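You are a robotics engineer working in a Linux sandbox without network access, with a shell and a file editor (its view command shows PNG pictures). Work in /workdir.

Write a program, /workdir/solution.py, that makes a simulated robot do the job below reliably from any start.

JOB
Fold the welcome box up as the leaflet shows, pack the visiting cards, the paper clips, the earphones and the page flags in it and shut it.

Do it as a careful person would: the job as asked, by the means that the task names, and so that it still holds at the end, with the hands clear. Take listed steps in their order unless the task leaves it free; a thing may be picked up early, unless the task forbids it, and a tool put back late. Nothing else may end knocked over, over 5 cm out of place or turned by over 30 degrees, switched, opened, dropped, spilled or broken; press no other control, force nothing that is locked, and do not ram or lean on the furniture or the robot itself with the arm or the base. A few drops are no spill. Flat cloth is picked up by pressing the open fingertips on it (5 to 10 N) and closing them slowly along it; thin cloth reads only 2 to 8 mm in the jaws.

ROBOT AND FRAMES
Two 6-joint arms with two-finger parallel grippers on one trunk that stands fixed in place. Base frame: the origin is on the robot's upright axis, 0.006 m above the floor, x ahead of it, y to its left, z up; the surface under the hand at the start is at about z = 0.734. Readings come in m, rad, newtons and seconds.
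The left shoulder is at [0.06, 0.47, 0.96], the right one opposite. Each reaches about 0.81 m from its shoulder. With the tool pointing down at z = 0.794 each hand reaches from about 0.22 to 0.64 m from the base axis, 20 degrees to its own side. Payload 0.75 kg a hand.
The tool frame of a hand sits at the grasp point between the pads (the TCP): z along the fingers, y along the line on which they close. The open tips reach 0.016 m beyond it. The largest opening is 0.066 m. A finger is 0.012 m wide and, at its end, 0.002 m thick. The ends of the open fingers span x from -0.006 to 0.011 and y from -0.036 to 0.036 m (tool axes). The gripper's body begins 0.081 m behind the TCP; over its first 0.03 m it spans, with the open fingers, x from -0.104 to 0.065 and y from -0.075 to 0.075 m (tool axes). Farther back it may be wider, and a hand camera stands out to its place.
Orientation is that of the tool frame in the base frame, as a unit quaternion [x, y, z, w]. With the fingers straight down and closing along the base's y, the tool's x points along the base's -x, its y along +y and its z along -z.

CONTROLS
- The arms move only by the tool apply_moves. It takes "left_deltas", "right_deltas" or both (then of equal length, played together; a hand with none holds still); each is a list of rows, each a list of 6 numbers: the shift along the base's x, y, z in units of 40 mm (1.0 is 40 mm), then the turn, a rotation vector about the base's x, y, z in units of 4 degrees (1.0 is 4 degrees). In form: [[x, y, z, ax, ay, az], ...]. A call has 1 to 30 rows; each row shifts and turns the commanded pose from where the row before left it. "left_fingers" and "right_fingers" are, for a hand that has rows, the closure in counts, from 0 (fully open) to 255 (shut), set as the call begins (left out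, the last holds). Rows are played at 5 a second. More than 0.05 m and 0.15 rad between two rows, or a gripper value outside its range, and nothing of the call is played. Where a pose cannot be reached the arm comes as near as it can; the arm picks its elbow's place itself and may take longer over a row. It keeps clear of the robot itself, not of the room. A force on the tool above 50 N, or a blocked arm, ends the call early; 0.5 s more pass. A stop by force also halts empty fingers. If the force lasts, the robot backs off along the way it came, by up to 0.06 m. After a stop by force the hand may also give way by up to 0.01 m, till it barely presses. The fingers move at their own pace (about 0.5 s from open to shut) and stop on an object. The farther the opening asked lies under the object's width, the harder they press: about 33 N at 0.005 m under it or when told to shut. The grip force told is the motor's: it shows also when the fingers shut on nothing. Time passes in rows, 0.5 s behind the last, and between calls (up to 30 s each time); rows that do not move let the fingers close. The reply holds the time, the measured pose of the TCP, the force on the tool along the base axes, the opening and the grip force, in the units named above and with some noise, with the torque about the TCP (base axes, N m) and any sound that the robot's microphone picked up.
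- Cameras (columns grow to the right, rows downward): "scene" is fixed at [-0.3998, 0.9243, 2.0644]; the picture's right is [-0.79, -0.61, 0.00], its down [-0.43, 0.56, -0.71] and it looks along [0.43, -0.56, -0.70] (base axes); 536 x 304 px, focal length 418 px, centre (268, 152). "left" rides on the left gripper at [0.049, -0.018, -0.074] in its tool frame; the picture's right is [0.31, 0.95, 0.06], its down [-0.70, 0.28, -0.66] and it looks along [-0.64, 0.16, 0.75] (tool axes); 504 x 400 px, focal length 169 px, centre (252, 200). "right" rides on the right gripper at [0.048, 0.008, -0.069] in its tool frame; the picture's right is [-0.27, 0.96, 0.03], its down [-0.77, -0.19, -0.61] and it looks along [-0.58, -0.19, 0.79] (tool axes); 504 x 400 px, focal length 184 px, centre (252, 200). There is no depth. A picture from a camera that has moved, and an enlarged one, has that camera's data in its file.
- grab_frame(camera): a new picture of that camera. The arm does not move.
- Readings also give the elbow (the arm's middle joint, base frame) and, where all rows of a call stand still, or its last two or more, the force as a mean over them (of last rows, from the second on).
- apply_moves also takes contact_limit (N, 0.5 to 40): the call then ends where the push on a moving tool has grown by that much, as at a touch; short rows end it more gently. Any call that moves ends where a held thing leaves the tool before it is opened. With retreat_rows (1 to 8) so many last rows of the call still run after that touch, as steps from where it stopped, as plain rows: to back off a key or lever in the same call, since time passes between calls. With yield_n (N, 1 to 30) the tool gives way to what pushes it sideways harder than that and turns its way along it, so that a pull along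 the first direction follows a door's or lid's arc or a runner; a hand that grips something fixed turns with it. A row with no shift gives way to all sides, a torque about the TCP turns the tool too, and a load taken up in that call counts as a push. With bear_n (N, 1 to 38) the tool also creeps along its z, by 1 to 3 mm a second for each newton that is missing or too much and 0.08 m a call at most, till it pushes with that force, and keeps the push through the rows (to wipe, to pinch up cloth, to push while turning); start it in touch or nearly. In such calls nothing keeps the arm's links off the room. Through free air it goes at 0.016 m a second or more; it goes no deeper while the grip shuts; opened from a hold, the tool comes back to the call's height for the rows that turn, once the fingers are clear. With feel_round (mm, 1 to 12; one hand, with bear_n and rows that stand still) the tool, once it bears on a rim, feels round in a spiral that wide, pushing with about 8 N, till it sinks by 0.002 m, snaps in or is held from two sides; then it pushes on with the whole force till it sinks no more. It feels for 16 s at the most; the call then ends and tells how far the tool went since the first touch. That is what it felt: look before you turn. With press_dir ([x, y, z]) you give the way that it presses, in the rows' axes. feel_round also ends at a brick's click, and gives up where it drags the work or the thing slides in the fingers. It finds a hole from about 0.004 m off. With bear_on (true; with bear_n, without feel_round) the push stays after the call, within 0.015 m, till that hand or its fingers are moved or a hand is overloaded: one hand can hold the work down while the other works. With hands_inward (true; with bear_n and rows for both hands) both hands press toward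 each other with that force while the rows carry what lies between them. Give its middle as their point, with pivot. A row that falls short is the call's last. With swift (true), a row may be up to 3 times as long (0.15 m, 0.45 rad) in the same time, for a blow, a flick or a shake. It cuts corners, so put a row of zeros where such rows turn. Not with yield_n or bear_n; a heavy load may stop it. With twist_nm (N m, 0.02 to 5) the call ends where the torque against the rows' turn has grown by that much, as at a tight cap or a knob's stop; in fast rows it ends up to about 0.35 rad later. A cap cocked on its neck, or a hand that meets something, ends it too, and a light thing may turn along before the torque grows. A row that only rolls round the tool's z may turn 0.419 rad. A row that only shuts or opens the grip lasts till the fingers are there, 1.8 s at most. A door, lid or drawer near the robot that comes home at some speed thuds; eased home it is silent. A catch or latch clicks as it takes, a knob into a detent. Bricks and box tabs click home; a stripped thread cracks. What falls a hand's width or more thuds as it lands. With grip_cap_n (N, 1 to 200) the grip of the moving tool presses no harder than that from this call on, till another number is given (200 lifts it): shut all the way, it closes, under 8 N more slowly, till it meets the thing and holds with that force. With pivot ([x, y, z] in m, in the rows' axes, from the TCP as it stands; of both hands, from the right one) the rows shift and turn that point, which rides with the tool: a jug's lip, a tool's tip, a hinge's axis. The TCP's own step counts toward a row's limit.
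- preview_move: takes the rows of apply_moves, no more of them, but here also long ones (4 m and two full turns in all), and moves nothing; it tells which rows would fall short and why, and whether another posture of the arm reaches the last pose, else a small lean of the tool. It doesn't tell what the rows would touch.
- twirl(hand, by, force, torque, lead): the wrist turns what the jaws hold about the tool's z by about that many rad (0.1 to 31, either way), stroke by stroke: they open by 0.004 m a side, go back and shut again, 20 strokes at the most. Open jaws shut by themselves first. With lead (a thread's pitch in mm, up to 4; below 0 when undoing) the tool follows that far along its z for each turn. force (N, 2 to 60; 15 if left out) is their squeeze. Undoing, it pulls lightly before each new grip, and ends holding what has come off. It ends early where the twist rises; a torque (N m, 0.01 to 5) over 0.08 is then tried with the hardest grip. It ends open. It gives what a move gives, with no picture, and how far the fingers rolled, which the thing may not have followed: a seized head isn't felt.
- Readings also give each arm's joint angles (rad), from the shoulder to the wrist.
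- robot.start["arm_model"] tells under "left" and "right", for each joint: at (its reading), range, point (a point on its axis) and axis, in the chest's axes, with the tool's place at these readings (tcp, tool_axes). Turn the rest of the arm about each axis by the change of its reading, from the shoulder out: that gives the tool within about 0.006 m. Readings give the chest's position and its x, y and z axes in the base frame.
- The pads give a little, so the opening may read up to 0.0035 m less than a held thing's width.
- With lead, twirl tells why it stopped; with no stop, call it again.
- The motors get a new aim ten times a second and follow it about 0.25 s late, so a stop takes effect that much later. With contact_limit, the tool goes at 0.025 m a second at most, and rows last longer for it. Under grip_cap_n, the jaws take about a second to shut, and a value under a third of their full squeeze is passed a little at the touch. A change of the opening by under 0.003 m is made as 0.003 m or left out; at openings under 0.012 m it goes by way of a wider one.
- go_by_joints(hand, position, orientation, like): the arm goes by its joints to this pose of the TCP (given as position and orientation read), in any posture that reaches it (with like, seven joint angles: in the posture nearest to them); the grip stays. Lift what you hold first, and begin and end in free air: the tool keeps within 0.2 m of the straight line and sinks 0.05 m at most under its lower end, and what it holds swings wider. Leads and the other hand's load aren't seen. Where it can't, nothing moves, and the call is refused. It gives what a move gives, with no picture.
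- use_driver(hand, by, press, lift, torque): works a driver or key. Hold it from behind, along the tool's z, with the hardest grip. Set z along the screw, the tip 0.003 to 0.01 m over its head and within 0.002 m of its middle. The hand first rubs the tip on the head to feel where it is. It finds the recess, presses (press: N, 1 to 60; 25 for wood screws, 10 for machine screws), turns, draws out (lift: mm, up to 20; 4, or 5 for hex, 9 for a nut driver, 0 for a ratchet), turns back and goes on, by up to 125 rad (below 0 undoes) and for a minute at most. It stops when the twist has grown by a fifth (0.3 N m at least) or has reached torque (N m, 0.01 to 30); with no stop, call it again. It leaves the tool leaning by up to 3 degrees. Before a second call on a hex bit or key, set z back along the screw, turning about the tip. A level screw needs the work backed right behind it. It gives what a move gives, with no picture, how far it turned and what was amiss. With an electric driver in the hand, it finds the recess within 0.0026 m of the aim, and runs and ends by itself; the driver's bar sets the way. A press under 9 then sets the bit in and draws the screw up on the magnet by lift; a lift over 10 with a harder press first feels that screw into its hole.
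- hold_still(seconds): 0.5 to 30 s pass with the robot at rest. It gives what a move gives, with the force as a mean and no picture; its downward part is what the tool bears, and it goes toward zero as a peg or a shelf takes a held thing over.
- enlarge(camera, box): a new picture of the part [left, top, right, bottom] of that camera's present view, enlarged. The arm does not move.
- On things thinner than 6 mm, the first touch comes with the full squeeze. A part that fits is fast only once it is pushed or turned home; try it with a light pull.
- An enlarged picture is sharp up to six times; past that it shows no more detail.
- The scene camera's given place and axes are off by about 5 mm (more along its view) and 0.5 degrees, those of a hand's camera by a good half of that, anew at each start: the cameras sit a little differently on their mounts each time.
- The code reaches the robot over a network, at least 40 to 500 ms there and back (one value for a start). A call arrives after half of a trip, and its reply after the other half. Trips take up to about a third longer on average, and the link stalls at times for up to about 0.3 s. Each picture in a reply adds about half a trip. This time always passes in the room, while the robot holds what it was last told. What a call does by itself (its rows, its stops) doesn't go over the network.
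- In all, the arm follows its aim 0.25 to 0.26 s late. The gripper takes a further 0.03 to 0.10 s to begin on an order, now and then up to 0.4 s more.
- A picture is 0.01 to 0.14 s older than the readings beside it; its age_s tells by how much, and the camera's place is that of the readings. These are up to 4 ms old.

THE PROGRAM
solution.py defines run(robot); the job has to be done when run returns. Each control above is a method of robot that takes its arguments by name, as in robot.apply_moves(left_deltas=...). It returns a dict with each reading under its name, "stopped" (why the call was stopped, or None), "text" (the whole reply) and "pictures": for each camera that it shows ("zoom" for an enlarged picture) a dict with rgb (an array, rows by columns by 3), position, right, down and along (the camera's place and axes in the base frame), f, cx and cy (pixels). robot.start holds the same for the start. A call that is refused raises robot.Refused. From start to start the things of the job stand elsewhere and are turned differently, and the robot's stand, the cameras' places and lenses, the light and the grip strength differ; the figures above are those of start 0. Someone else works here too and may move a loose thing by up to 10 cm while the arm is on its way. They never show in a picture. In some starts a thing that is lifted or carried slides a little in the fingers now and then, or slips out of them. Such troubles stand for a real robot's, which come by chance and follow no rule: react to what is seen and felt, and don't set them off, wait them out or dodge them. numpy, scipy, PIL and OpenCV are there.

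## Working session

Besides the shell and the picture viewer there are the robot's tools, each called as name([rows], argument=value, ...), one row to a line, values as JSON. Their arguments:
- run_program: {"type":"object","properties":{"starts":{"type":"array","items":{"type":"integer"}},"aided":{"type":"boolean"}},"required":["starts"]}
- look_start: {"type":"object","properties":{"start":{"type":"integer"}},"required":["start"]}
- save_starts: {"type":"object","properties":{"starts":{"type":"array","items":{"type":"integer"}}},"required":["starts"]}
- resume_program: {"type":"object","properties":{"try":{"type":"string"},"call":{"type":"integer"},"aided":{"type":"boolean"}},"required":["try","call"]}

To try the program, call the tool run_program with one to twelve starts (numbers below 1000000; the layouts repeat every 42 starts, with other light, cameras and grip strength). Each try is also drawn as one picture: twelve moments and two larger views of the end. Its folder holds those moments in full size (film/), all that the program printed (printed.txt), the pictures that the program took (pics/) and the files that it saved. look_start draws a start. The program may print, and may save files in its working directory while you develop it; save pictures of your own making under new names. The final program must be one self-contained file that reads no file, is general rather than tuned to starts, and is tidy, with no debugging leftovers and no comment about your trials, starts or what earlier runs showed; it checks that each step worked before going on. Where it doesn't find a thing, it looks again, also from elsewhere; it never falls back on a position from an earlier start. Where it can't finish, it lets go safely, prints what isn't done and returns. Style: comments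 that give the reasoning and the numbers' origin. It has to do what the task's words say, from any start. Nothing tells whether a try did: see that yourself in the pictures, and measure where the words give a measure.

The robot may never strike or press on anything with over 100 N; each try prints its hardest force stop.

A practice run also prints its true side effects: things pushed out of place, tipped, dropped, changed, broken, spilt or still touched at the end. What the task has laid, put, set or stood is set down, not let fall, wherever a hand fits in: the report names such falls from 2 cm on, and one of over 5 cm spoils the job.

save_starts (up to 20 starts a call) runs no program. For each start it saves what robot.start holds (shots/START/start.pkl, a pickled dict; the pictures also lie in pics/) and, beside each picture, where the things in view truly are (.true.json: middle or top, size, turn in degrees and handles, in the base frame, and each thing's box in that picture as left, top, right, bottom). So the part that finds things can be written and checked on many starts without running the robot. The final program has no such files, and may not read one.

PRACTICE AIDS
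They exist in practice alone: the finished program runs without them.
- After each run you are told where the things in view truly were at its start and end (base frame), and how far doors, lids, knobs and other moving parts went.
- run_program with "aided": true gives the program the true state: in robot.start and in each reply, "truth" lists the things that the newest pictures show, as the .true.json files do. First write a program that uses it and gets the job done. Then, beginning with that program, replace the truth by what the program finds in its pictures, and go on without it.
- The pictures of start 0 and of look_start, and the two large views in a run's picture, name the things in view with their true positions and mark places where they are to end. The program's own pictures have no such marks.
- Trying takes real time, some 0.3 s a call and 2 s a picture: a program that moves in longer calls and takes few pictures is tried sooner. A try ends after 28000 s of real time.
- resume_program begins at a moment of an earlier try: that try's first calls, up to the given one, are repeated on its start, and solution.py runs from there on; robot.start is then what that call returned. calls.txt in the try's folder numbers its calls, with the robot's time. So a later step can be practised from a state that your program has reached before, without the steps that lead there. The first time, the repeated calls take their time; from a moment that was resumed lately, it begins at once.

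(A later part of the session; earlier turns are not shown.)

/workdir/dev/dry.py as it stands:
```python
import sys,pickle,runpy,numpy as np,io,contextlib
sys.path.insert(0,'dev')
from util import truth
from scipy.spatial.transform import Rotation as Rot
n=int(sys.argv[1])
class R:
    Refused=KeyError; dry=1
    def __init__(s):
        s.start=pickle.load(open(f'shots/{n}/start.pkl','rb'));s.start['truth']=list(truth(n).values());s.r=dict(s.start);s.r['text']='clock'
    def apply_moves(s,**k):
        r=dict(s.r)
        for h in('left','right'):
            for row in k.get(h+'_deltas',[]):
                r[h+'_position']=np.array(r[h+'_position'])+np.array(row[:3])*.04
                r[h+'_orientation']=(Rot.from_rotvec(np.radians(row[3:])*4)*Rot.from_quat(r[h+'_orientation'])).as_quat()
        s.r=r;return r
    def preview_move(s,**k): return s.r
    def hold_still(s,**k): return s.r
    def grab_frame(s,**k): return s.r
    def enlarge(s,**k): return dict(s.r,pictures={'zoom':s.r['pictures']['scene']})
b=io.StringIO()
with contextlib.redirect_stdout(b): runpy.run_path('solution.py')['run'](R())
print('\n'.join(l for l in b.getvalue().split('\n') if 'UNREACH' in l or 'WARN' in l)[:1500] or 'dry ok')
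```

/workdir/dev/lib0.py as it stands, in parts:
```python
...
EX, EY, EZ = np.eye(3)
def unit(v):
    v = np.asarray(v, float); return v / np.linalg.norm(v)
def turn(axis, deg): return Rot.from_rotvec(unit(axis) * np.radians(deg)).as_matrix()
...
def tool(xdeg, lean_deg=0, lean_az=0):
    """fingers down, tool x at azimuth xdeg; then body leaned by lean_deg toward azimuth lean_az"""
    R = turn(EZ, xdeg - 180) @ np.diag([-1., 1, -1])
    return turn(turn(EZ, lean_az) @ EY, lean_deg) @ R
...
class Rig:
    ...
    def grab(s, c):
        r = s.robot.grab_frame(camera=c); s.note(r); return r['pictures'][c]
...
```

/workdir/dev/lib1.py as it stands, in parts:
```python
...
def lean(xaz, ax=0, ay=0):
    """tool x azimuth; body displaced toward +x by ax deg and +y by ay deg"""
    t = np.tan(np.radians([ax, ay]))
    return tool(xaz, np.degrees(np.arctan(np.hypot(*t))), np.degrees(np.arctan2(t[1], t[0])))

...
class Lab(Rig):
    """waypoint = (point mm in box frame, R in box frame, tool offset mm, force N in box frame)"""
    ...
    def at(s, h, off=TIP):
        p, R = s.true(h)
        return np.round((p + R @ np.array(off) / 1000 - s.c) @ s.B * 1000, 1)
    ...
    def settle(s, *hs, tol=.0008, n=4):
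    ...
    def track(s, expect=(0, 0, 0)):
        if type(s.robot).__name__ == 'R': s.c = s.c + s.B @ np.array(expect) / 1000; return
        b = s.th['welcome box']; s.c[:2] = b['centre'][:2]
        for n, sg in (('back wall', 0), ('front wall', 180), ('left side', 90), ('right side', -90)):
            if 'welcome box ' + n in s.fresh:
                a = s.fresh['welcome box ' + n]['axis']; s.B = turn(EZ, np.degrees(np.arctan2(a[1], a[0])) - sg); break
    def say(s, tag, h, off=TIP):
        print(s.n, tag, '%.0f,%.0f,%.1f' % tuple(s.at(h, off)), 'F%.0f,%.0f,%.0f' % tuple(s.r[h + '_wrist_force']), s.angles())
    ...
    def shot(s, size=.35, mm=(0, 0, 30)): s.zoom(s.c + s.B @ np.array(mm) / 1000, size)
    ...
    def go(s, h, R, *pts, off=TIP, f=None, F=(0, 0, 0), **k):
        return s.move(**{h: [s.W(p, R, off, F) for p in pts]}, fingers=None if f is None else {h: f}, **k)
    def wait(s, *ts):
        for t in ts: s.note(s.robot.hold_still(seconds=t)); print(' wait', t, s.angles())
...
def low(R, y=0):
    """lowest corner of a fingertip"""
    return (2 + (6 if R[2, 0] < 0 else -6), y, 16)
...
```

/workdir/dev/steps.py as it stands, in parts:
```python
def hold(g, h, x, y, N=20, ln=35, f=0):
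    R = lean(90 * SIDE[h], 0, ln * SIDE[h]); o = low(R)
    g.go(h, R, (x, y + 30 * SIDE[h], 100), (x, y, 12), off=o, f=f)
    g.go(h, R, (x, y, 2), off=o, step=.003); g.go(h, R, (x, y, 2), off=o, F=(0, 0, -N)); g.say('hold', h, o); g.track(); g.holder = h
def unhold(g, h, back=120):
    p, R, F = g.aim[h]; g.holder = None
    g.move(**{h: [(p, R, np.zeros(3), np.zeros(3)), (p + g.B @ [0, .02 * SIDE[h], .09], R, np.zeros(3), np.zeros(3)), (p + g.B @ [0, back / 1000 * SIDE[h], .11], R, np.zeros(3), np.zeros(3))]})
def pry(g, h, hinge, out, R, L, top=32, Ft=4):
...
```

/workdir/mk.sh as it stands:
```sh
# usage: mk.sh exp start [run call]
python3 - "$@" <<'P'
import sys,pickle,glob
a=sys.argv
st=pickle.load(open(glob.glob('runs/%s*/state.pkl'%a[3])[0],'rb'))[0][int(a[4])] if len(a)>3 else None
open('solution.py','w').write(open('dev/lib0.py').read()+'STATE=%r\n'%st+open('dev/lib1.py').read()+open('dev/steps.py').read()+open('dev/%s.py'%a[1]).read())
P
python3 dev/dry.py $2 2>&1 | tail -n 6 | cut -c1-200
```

```bash
cd /workdir && cat > dev/e1.py <<'E'
def run(robot):
    g = Lab(robot, 16); h = 'right'; R = turn(EX, 4) @ tool(180); o = (3, 0, 16)
    p, Rl, F = g.aim['left']; g.aim['left'] = p, Rl, np.array([0, 0, -14.]); g.track()
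    S = lambda t: g.say(t + ' %.1f %.0f' % (g.r['right_opening'] * 1000, g.r['right_finger_force']), h, o)
    g.go(h, R, (0, -73, 22), off=o, f=165, F=(0, 0, -15), step=.003); S('down')
    for i in range(6):
        z = g.at(h, o)[2]
        if z < 13: break
        g.go(h, R, (0, -73, z - 2), off=o, F=(0, 0, -16 - 2 * i), step=.003); S('down')
    z = g.at(h, o)[2]
    g.go(h, R, *[(0, -75, z)] * 4, off=o, f=255, F=(0, 0, -4)); S('shut'); g.wait(3); S('shut')
    for l in (8, 14, 20):
        g.go(h, turn(EX, l) @ tool(180), (0, -76, z), off=o, F=(0, 0, -4), astep=.03); S('tilt')
    g.grab('left'); g.shot(.15, (0, -60, 20))
E
sh mk.sh e1 16 025 142 | head -n 1; tail -n 12 runs/025_start16/calls.txt | cut -c1-100
```

```text
WARN 146 hands 63 table 9 platform 130 [array([-1., 29., 40.]), array([  3., -74.,  30.])]
140 265.8 s apply_moves
141 266.8 s apply_moves
142 267.6 s apply_moves
143 269.0 s apply_moves
144 270.0 s apply_moves
145 271.0 s apply_moves
146 271.8 s apply_moves
147 272.6 s apply_moves
148 274.4 s apply_moves
149 277.4 s apply_moves
150 281.4 s apply_moves
151 281.5 s enlarge
```

resume_program(try="025_start16", call=142, aided=true)

```text
start 16: the program ran to its end; ended at 282 s after 10 calls; force stops 0; side effects: welcome front is still touched; welcome inner is still touched; welcome right back ear is still touched; welcome left back ear is still touched; picture: runs/026_start16/film.png
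truly, at the start (base frame, m): welcome box middle [0.366, -0.017, 0.749], turned -2.0 degrees; visiting cards middle [0.567, 0.383, 0.758], turned -18.0 degrees; welcome box inside top [0.366, -0.015, 0.751], turned -2.0 degrees; paper clips middle [0.58, -0.365, 0.757], turned 79.0 degrees; earphones middle [0.421, -0.372, 0.759], turned 132.0 degrees; page flags middle [0.61, 0.256, 0.756], turned 101.0 degrees; welcome box back wall middle [0.371, 0.089, 0.749], turned to -0.0 degrees (shut 90.0, open 0.0); welcome box left back ear middle [0.26, 0.093, 0.749], turned to 0.0 degrees (shut 90.0, open 0.0); welcome box lid middle [0.375, 0.19, 0.749], turned to 0.0 degrees (shut 90.0, open 0.0); welcome box left lid wing middle [0.274, 0.197, 0.749], turned to 0.0 degrees (shut 90.0, open 0.0); welcome box left side middle [0.255, -0.013, 0.749], turned to 0.0 degrees (shut 90.0, open 0.0); welcome box right back ear middle [0.482, 0.084, 0.749], turned to 0.0 degrees (shut 90.0, open 0.0); welcome box right lid wing middle [0.476, 0.189, 0.749], turned to 0.0 degrees (shut 90.0, open 0.0); welcome box lid flap middle [0.379, 0.286, 0.749], turned to 0.0 degrees (shut 90.0, open 0.0); welcome box inner wall middle [0.36, -0.179, 0.749], turned to 0.0 degrees (shut 90.0, open 0.0); welcome box wall top middle [0.361, -0.151, 0.749], turned to -0.0 degrees (shut 90.0, open 0.0)
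truly, at the end (base frame, m): welcome box middle [0.399, 0.008, 0.749], turned 3.0 degrees; visiting cards middle [0.567, 0.383, 0.758], turned -18.0 degrees; welcome box inside top [0.399, 0.01, 0.751], turned 3.0 degrees; paper clips middle [0.58, -0.365, 0.757], turned 79.0 degrees; earphones middle [0.421, -0.372, 0.759], turned 132.0 degrees; page flags middle [0.61, 0.256, 0.756], turned 101.0 degrees; welcome box front wall middle [0.404, -0.074, 0.774], turned to 89.8 degrees (shut 90.0, open 0.0); welcome box inner wall middle [0.403, -0.064, 0.779], turned to 119.4 degrees (shut 90.0, open 0.0); welcome box wall top middle [0.404, -0.071, 0.801], turned to 48.4 degrees (shut 90.0, open 0.0); welcome box left front ear middle [0.347, -0.074, 0.773], turned to 89.6 degrees (shut 90.0, open 0.0); welcome box right front ear middle [0.46, -0.067, 0.773], turned to 89.6 degrees (shut 90.0, open 0.0); welcome box left back ear middle [0.337, 0.078, 0.773], turned to 100.7 degrees (shut 90.0, open 0.0); welcome box right back ear middle [0.454, 0.086, 0.773], turned to 97.0 degrees (shut 90.0, open 0.0); welcome box back wall middle [0.394, 0.114, 0.749], turned to -0.2 degrees (shut 90.0, open 0.0); welcome box left side middle [0.314, 0.003, 0.774], turned to 91.9 degrees (shut 90.0, open 0.0); welcome box right side middle [0.485, 0.013, 0.774], turned to 91.8 degrees (shut 90.0, open 0.0)
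truly, parts that move: welcome box back wall turns from 90 (shut) to 0 (open) degrees: -0 at the start, -0.2 to 1 on the way, -0.2 at the end; welcome box left back ear turns from 90 (shut) to 0 (open) degrees: 0 at the start, 0 to 102.7 on the way, 100.7 at the end; welcome box lid turns from 90 (shut) to 0 (open) degrees: 0 at the start, -0.1 to 0 on the way, 0 at the end; welcome box left lid wing turns from 90 (shut) to 0 (open) degrees: 0 at the start, 0 to 0 on the way, 0 at the end; welcome box left side turns from 90 (shut) to 0 (open) degrees: 0 at the start, 0 to 92 on the way, 91.9 at the end; welcome box right back ear turns from 90 (shut) to 0 (open) degrees: 0 at the start, 0 to 98.8 on the way, 97 at the end; welcome box right lid wing turns from 90 (shut) to 0 (open) degrees: 0 at the start, 0 to 0 on the way, 0 at the end; welcome box lid flap turns from 90 (shut) to 0 (open) degrees: 0 at the start, 0 to 0 on the way, 0 at the end
143 down 23.2 2 -2,-73,19.2 F-4,-5,5 LS92 RS92 LF90 LB102 RB98 FW89 WT97 IW60 box[0 0 1] y3 t0
144 down 23.6 2 -3,-73,14.1 F3,4,8 IW62
145 down 23.6 2 -4,-72,10.3 F2,4,9 
146 shut 19.6 27 -3,-72,11.5 F3,7,-5 WT88 IW76 BW1 box[1 0 2] y3 t1
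 wait 3 RB99 WT84 IW82 box[1 1 3] y3 t1
147 shut 19.6 27 -3,-72,11.5 F3,7,-5 
148 tilt 12.8 33 -2,-75,11.6 F4,5,-4 WT71 IW102 box[2 1 2] y3 t1
149 tilt 13.6 33 -2,-76,10.6 F8,10,-6 LB101 RB97 FW90 WT62 IW113 box[2 0 1] y3 t0
150 tilt 17.2 33 -2,-75,11.7 F8,11,-6 WT49 IW119 box[1 0 1] y3 t0
```

```bash
cd /workdir && cat > dev/e1.py <<'E'
def run(robot):
    g = Lab(robot, 16); h = 'right'; R = lambda l: turn(EX, l) @ tool(180); o = (3, 0, 16)
    S = lambda t: g.say(t + ' %.1f %.0f' % (g.r['right_opening'] * 1000, g.r['right_finger_force']), h, o)
    for i in range(4):
        g.go(h, R(-2), (0, -74, 11), off=o, f=165, F=(0, 0, -4), astep=.03); S('ready')
        g.go(h, R(-2), *[(0, -76, 11)] * 3, off=o, f=255, F=(0, 0, -4)); S('shut')
        g.go(h, R(5), (0, -77, 11), off=o, F=(0, 0, -4), astep=.02); S('tilt'); g.wait(2); S('')
        g.go(h, R(0), (0, -78, 11), off=o, F=(0, 0, -4), astep=.02); S('back')
        if g.r['right_opening'] < .0095: break
    g.go(h, R(0), *[(0, -78, 11)] * 4, off=o, f=165); S('open')
    g.go(h, R(0), *[(0, -78, 11)] * 4, off=o, f=100); S('open')
    g.grab('left'); g.shot(.15, (0, -60, 20))
E
sh mk.sh e1 16 026 145 | head -n 1
```

```text
WARN 159 hands 61 table 9 platform 130 [array([-3., 27., 40.]), array([  3., -78.,  27.])]
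```

resume_program(try="026_start16", call=145, aided=true)

```text
start 16: the program ran to its end; ended at 284 s after 9 calls; force stops 0; side effects: welcome inner is still touched; welcome right back ear is still touched; welcome left back ear is still touched; picture: runs/027_start16/film.png
truly, at the start (base frame, m): welcome box middle [0.366, -0.017, 0.749], turned -2.0 degrees; visiting cards middle [0.567, 0.383, 0.758], turned -18.0 degrees; welcome box inside top [0.366, -0.015, 0.751], turned -2.0 degrees; paper clips middle [0.58, -0.365, 0.757], turned 79.0 degrees; earphones middle [0.421, -0.372, 0.759], turned 132.0 degrees; page flags middle [0.61, 0.256, 0.756], turned 101.0 degrees; welcome box back wall middle [0.371, 0.089, 0.749], turned to -0.0 degrees (shut 90.0, open 0.0); welcome box left back ear middle [0.26, 0.093, 0.749], turned to 0.0 degrees (shut 90.0, open 0.0); welcome box lid middle [0.375, 0.19, 0.749], turned to 0.0 degrees (shut 90.0, open 0.0); welcome box left lid wing middle [0.274, 0.197, 0.749], turned to 0.0 degrees (shut 90.0, open 0.0); welcome box left side middle [0.255, -0.013, 0.749], turned to 0.0 degrees (shut 90.0, open 0.0); welcome box right back ear middle [0.482, 0.084, 0.749], turned to 0.0 degrees (shut 90.0, open 0.0); welcome box right lid wing middle [0.476, 0.189, 0.749], turned to 0.0 degrees (shut 90.0, open 0.0); welcome box lid flap middle [0.379, 0.286, 0.749], turned to 0.0 degrees (shut 90.0, open 0.0); welcome box inner wall middle [0.36, -0.179, 0.749], turned to 0.0 degrees (shut 90.0, open 0.0); welcome box wall top middle [0.361, -0.151, 0.749], turned to -0.0 degrees (shut 90.0, open 0.0)
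truly, at the end (base frame, m): welcome box middle [0.4, 0.01, 0.749], turned 4.0 degrees; visiting cards middle [0.567, 0.383, 0.758], turned -18.0 degrees; welcome box inside top [0.4, 0.012, 0.751], turned 4.0 degrees; paper clips middle [0.58, -0.365, 0.757], turned 79.0 degrees; earphones middle [0.421, -0.372, 0.759], turned 132.0 degrees; page flags middle [0.61, 0.256, 0.756], turned 101.0 degrees; welcome box inner wall middle [0.404, -0.054, 0.782], turned to 80.3 degrees (shut 90.0, open 0.0); welcome box front wall middle [0.405, -0.073, 0.774], turned to 86.4 degrees (shut 90.0, open 0.0); welcome box wall top middle [0.405, -0.071, 0.8], turned to 67.0 degrees (shut 90.0, open 0.0); welcome box right front ear middle [0.461, -0.065, 0.773], turned to 89.5 degrees (shut 90.0, open 0.0); welcome box left front ear middle [0.348, -0.072, 0.773], turned to 89.5 degrees (shut 90.0, open 0.0); welcome box left back ear middle [0.337, 0.078, 0.773], turned to 102.8 degrees (shut 90.0, open 0.0); welcome box right back ear middle [0.454, 0.087, 0.773], turned to 99.2 degrees (shut 90.0, open 0.0); welcome box left side middle [0.314, 0.005, 0.774], turned to 91.8 degrees (shut 90.0, open 0.0); welcome box back wall middle [0.393, 0.116, 0.749], turned to 0.0 degrees (shut 90.0, open 0.0); welcome box right side middle [0.486, 0.015, 0.774], turned to 91.8 degrees (shut 90.0, open 0.0)
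truly, parts that move: welcome box back wall turns from 90 (shut) to 0 (open) degrees: -0 at the start, -0 to 1.6 on the way, 0 at the end; welcome box left back ear turns from 90 (shut) to 0 (open) degrees: 0 at the start, 0 to 104 on the way, 102.8 at the end; welcome box lid turns from 90 (shut) to 0 (open) degrees: 0 at the start, 0 to 0 on the way, -0 at the end; welcome box left lid wing turns from 90 (shut) to 0 (open) degrees: 0 at the start, 0 to 0 on the way, 0 at the end; welcome box left side turns from 90 (shut) to 0 (open) degrees: 0 at the start, 0 to 91.8 on the way, 91.8 at the end; welcome box right back ear turns from 90 (shut) to 0 (open) degrees: 0 at the start, 0 to 100.3 on the way, 99.2 at the end; welcome box right lid wing turns from 90 (shut) to 0 (open) degrees: 0 at the start, 0 to 0 on the way, 0 at the end; welcome box lid flap turns from 90 (shut) to 0 (open) degrees: 0 at the start, 0 to 0 on the way, 0 at the end
146 ready 24.0 4 -4,-71,13.4 F-9,-10,0 LS92 RS92 LB102 RB98 FW89 WT97 IW62 BW1 box[1 0 3] y3 t1
147 shut 16.4 23 -2,-74,15.2 F2,4,-1 LB103 RB100 WT78 IW91 BW2 box[1 1 4] y3 t2
148 tilt 8.8 21 -1,-76,11.4 F7,10,-7 FW90 WT68 IW112 box[2 2 1] y4 t0
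 wait 2  box[2 2 1] y3 t0
149  8.8 21 -1,-76,11.4 F7,10,-7 
150 back 8.4 19 -2,-76,14.9 F-8,-8,1 LB104 WT71 IW109 BW1 box[2 2 3] y3 t1
151 open 23.6 1 -0,-72,18.4 F-2,-1,0 LB103 RB99 FW88 WT69 IW89 box[2 2 1] y3 t0
152 open 39.6 0 1,-71,18.3 F-0,0,0 FW86 WT67 IW80 box[2 2 1] y4 t0
```

```bash
cd /workdir && cat > dev/e1.py <<'E'
def run(robot):
    g = Lab(robot, 16); h = 'right'; R = lambda l: turn(EX, l) @ tool(180); o = (3, 0, 16)
    S = lambda t: g.say(t + ' %.1f %.0f' % (g.r['right_opening'] * 1000, g.r['right_finger_force']), h, o)
    for l, F in ((5, 10), (0, 10), (-4, 10), (-8, 10), (-8, 25)):
        g.go(h, R(l), g.at(h, o), off=o, F=(0, 0, -F), astep=.02); S('tilt%d' % l)
    g.go(h, R(0), g.at(h, o), off=o, f=215, F=(0, 0, -10), astep=.02); S('ease')
    g.go(h, R(0), *[g.at(h, o)] * 4, off=o, f=165); S('open')
    g.go(h, R(0), *[g.at(h, o)] * 4, off=o, f=100); S('open')
E
sh mk.sh e1 16 027 149 | head -n 1
```

```text
WARN 151 hands 256 table 9 platform 130 [array([-3., 27., 40.]), array([-110., -184.,  331.])]
```

resume_program(try="027_start16", call=149, aided=true)

```text
start 16: the program ran to its end; ended at 292 s after 8 calls; force stops 0; side effects: welcome right back ear is still touched; welcome left back ear is still touched; picture: runs/028_start16/film.png
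truly, at the start (base frame, m): welcome box middle [0.366, -0.017, 0.749], turned -2.0 degrees; visiting cards middle [0.567, 0.383, 0.758], turned -18.0 degrees; welcome box inside top [0.366, -0.015, 0.751], turned -2.0 degrees; paper clips middle [0.58, -0.365, 0.757], turned 79.0 degrees; earphones middle [0.421, -0.372, 0.759], turned 132.0 degrees; page flags middle [0.61, 0.256, 0.756], turned 101.0 degrees; welcome box back wall middle [0.371, 0.089, 0.749], turned to -0.0 degrees (shut 90.0, open 0.0); welcome box left back ear middle [0.26, 0.093, 0.749], turned to 0.0 degrees (shut 90.0, open 0.0); welcome box lid middle [0.375, 0.19, 0.749], turned to 0.0 degrees (shut 90.0, open 0.0); welcome box left lid wing middle [0.274, 0.197, 0.749], turned to 0.0 degrees (shut 90.0, open 0.0); welcome box left side middle [0.255, -0.013, 0.749], turned to 0.0 degrees (shut 90.0, open 0.0); welcome box right back ear middle [0.482, 0.084, 0.749], turned to 0.0 degrees (shut 90.0, open 0.0); welcome box right lid wing middle [0.476, 0.189, 0.749], turned to 0.0 degrees (shut 90.0, open 0.0); welcome box lid flap middle [0.379, 0.286, 0.749], turned to 0.0 degrees (shut 90.0, open 0.0); welcome box inner wall middle [0.36, -0.179, 0.749], turned to 0.0 degrees (shut 90.0, open 0.0); welcome box wall top middle [0.361, -0.151, 0.749], turned to -0.0 degrees (shut 90.0, open 0.0)
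truly, at the end (base frame, m): welcome box middle [0.399, 0.008, 0.749], turned 3.0 degrees; visiting cards middle [0.567, 0.383, 0.758], turned -18.0 degrees; welcome box inside top [0.398, 0.009, 0.751], turned 3.0 degrees; paper clips middle [0.58, -0.365, 0.757], turned 79.0 degrees; earphones middle [0.421, -0.372, 0.759], turned 132.0 degrees; page flags middle [0.61, 0.256, 0.756], turned 101.0 degrees; welcome box wall top middle [0.402, -0.071, 0.799], turned to 80.8 degrees (shut 90.0, open 0.0); welcome box inner wall middle [0.402, -0.067, 0.775], turned to 98.2 degrees (shut 90.0, open 0.0); welcome box front wall middle [0.402, -0.074, 0.774], turned to 89.5 degrees (shut 90.0, open 0.0); welcome box left back ear middle [0.337, 0.078, 0.773], turned to 100.8 degrees (shut 90.0, open 0.0); welcome box right back ear middle [0.454, 0.085, 0.773], turned to 96.4 degrees (shut 90.0, open 0.0); welcome box back wall middle [0.394, 0.114, 0.749], turned to 0.0 degrees (shut 90.0, open 0.0); welcome box left side middle [0.313, 0.004, 0.774], turned to 91.6 degrees (shut 90.0, open 0.0); welcome box right side middle [0.484, 0.011, 0.774], turned to 91.6 degrees (shut 90.0, open 0.0); welcome box lid middle [0.389, 0.215, 0.749], turned to -0.0 degrees (shut 90.0, open 0.0); welcome box left lid wing middle [0.288, 0.213, 0.749], turned to 0.0 degrees (shut 90.0, open 0.0)
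truly, parts that move: welcome box back wall turns from 90 (shut) to 0 (open) degrees: -0 at the start, -0 to 1.6 on the way, 0 at the end; welcome box left back ear turns from 90 (shut) to 0 (open) degrees: 0 at the start, 0 to 103.2 on the way, 100.8 at the end; welcome box lid turns from 90 (shut) to 0 (open) degrees: 0 at the start, 0 to 0 on the way, -0 at the end; welcome box left lid wing turns from 90 (shut) to 0 (open) degrees: 0 at the start, 0 to 0 on the way, 0 at the end; welcome box left side turns from 90 (shut) to 0 (open) degrees: 0 at the start, 0 to 91.8 on the way, 91.6 at the end; welcome box right back ear turns from 90 (shut) to 0 (open) degrees: 0 at the start, 0 to 99.8 on the way, 96.4 at the end; welcome box right lid wing turns from 90 (shut) to 0 (open) degrees: 0 at the start, 0 to 0 on the way, 0 at the end; welcome box lid flap turns from 90 (shut) to 0 (open) degrees: 0 at the start, 0 to 0 on the way, 0 at the end
150 tilt5 8.8 21 -2,-76,11.3 F7,9,-3 LS92 RS92 LB103 RB99 FW90 WT68 IW112 box[2 2 1] y3 t0
151 tilt0 8.4 19 -4,-77,11.0 F-6,-7,3 LB102 RB98 WT73 IW107 box[1 1 1] y3 t0
152 tilt-4 8.8 21 -3,-78,11.0 F-6,-8,3 WT77 IW103
   !! ['heard: click, click']
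153 tilt-8 9.2 33 -3,-78,11.7 F-8,-10,5 LB103 RB99 WT80 IW100 box[1 1 2] y3 t0
154 tilt-8 9.2 33 -2,-78,10.6 F0,1,18 RB98 box[1 1 1] y3 t0
155 ease 10.4 1 -7,-79,5.9 F6,9,0 LB101 RB97 WT81 IW98 box[1 0 2] y3 t0
156 open 23.6 0 -2,-74,17.8 F6,7,-3 RB96 box[1 0 1] y3 t0
157 open 40.4 0 2,-70,31.0 F0,-0,-4
```

```bash
cd /workdir
cat > dev/e1.py <<'E'
def drag(g, h, R, d, N=8):
    o = low(R); goal = g.c + g.B @ np.array(d) / 1000
    for i in range(3):
        e = (goal - g.c) @ g.B * 1000; p = g.at(h, o) * [1, 1, 0] + [0, 0, 2]
        if np.linalg.norm(e) < 8: break
        g.go(h, R, p, p + e, off=o, F=unit(e) * .45 * N - N * EZ, step=.008); g.track(e); g.say('drag', h, o)
    g.go(h, R, g.at(h, o) * [1, 1, 0] + [0, 0, 2], off=o, F=-20 * EZ); g.track()
def run(robot):
    g = Lab(robot, 16); h = 'right'; R = turn(EX, 5) @ tool(180); o = (3, 0, 16)
    g.go(h, R, (0, -78, 80), off=o); R = turn(EX, 5) @ tool(235); g.go(h, R, (0, -77, 60), off=o, f=255); g.settle(h)
    g.go(h, R, (0, -77, 52), off=o, F=(0, 0, -5), step=.003); g.say('top', h, o)
    g.go(h, R, (0, -77, 52), off=o, F=(0, 0, -25), step=.003); g.say('top', h, o); g.wait(8)
    g.go(h, R, (0, -77, 80), (0, -100, 110), off=o); g.say('top', h, o)
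    unhold(g, 'left', 220); g.say('free', h); g.track()
    hold(g, h, 0, 0, 8, 25); drag(g, h, lean(270, 0, -25), (0, -105, 0)); print(g.c)
    h = 'left'; R = lambda l: turn(EX, -l) @ tool(180)
    O, o = pry(g, h, (0, 81.5), EY, R(12), 244, top=25, Ft=0)
    g.say('pried', h); g.shot(.5, (0, 130, 30))
E
sh mk.sh e1 16 028 157
```

```text
WARN 157 hands 55 table 9 platform 130 [array([-3., 27., 40.]), array([  1., -76.,  55.])]
WARN 158 hands 62 table 9 platform 130 [array([-3., 27., 40.]), array([  3., -79.,  94.])]
WARN 159 hands 42 table 9 platform 130 [array([-3., 27., 40.]), array([  2., -76.,  73.])]
WARN 160 hands 43 table 9 platform 130 [array([-3., 27., 40.]), array([  2., -76.,  68.])]
WARN 162 hands 42 table 9 platform 130 [array([-3., 27., 40.]), array([  2., -76.,  71.])]
WARN 163 hands 76 table 9 platform 130 [array([-3., 27., 40.]), array([  2., -99., 126.])]
```

resume_program(try="028_start16", call=157, aided=true)

```text
start 16: the program ran to its end; ended at 358 s after 34 calls; force stops 0; side effects: welcome is still touched; picture: runs/029_start16/film.png
truly, at the start (base frame, m): welcome box middle [0.366, -0.017, 0.749], turned -2.0 degrees; visiting cards middle [0.567, 0.383, 0.758], turned -18.0 degrees; welcome box inside top [0.366, -0.015, 0.751], turned -2.0 degrees; paper clips middle [0.58, -0.365, 0.757], turned 79.0 degrees; earphones middle [0.421, -0.372, 0.759], turned 132.0 degrees; page flags middle [0.61, 0.256, 0.756], turned 101.0 degrees; welcome box back wall middle [0.371, 0.089, 0.749], turned to -0.0 degrees (shut 90.0, open 0.0); welcome box left back ear middle [0.26, 0.093, 0.749], turned to 0.0 degrees (shut 90.0, open 0.0); welcome box lid middle [0.375, 0.19, 0.749], turned to 0.0 degrees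 (shut 90.0, open 0.0); welcome box left lid wing middle [0.274, 0.197, 0.749], turned to 0.0 degrees (shut 90.0, open 0.0); welcome box left side middle [0.255, -0.013, 0.749], turned to 0.0 degrees (shut 90.0, open 0.0); welcome box right back ear middle [0.482, 0.084, 0.749], turned to 0.0 degrees (shut 90.0, open 0.0); welcome box right lid wing middle [0.476, 0.189, 0.749], turned to 0.0 degrees (shut 90.0, open 0.0); welcome box lid flap middle [0.379, 0.286, 0.749], turned to 0.0 degrees (shut 90.0, open 0.0); welcome box inner wall middle [0.36, -0.179, 0.749], turned to 0.0 degrees (shut 90.0, open 0.0); welcome box wall top middle [0.361, -0.151, 0.749], turned to -0.0 degrees (shut 90.0, open 0.0)
truly, at the end (base frame, m): welcome box middle [0.4, -0.112, 0.749], turned -3.0 degrees; visiting cards middle [0.567, 0.383, 0.758], turned -18.0 degrees; welcome box inside top [0.4, -0.111, 0.751], turned -3.0 degrees; paper clips middle [0.58, -0.365, 0.757], turned 79.0 degrees; earphones middle [0.421, -0.372, 0.759], turned 132.0 degrees; page flags middle [0.61, 0.256, 0.756], turned 101.0 degrees; welcome box lid flap middle [0.418, 0.191, 0.749], turned to -0.0 degrees (shut 90.0, open 0.0); welcome box inner wall middle [0.395, -0.187, 0.775], turned to 93.6 degrees (shut 90.0, open 0.0); welcome box front wall middle [0.395, -0.194, 0.774], turned to 89.4 degrees (shut 90.0, open 0.0); welcome box wall top middle [0.395, -0.191, 0.799], turned to 85.6 degrees (shut 90.0, open 0.0); welcome box left side middle [0.314, -0.107, 0.774], turned to 91.6 degrees (shut 90.0, open 0.0); welcome box right front ear middle [0.452, -0.194, 0.773], turned to 89.6 degrees (shut 90.0, open 0.0); welcome box lid middle [0.412, 0.094, 0.749], turned to -0.0 degrees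 (shut 90.0, open 0.0); welcome box right side middle [0.486, -0.118, 0.774], turned to 91.5 degrees (shut 90.0, open 0.0); welcome box left back ear middle [0.346, -0.022, 0.773], turned to 71.6 degrees (shut 90.0, open 0.0); welcome box back wall middle [0.406, -0.006, 0.749], turned to 0.0 degrees (shut 90.0, open 0.0)
truly, parts that move: welcome box back wall turns from 90 (shut) to 0 (open) degrees: -0 at the start, -0.7 to 0.4 on the way, 0 at the end; welcome box left back ear turns from 90 (shut) to 0 (open) degrees: 0 at the start, 0 to 103 on the way, 71.6 at the end; welcome box lid turns from 90 (shut) to 0 (open) degrees: 0 at the start, 0 to 0 on the way, -0 at the end; welcome box left lid wing turns from 90 (shut) to 0 (open) degrees: 0 at the start, 0 to 0 on the way, 0 at the end; welcome box left side turns from 90 (shut) to 0 (open) degrees: 0 at the start, 0 to 91.8 on the way, 91.6 at the end; welcome box right back ear turns from 90 (shut) to 0 (open) degrees: 0 at the start, 0 to 99.6 on the way, 70.7 at the end; welcome box right lid wing turns from 90 (shut) to 0 (open) degrees: 0 at the start, 0 to 0 on the way, 0 at the end; welcome box lid flap turns from 90 (shut) to 0 (open) degrees: 0 at the start, 0 to 0 on the way, -0 at the end
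164 top -3,-78,49.9 F2,2,8 LS92 RS92 RF90 LB101 RB96 FW90 WT81 IW98 box[1 0 1] y3 t0
165 top -3,-77,49.4 F5,6,26 WT86 IW94
 wait 8 
167 top 0,-96,116.2 F7,7,-1 FW89 box[ 0 -1  1] y2 t0
168 free 1,-96,116.1 F7,8,-2  box[ 0 -1  1] y3 t0
171 hold -4,3,2.3 F0,1,2 LB72 RB71 box[0 0 1] y3 t0
172 drag -3,-36,2.5 F6,6,-4  box[0 0 1] y0 t0
173 drag -2,-35,3.6 F5,5,-3  box[0 0 1] y-2 t0
[ 0.402  -0.107   0.7478]
180  a-1 r249 -2,331,-0.9 F-2,1,9  box[-1  0  1] y-4 t0
181  a0 r248 -5,312,3.6 F2,-0,-3  box[-2 -4  1] y-3 t0
182  a25 r244 -4,269,109.3 F0,1,-3 RB71
188  a3 r252 1,316,22.3 F1,-1,1  box[-2 -5  1] y-3 t0
190 pried -7,285,24.4 F1,-0,2
```

```bash
cd /workdir && ls && ls dev
```

```text
dev
fing.pkl
log.pkl
mk.sh
mont.py
p.sh
pics
runs
shots
solution.py
start0
state.pkl
v.sh
calfit.py
calmodel.py
calq.py
dry.py
e1.py
e2.py
e_cal.py
env.py
geom.py
lib0.py
lib1.py
steps.py
stiff.py
util.py
```

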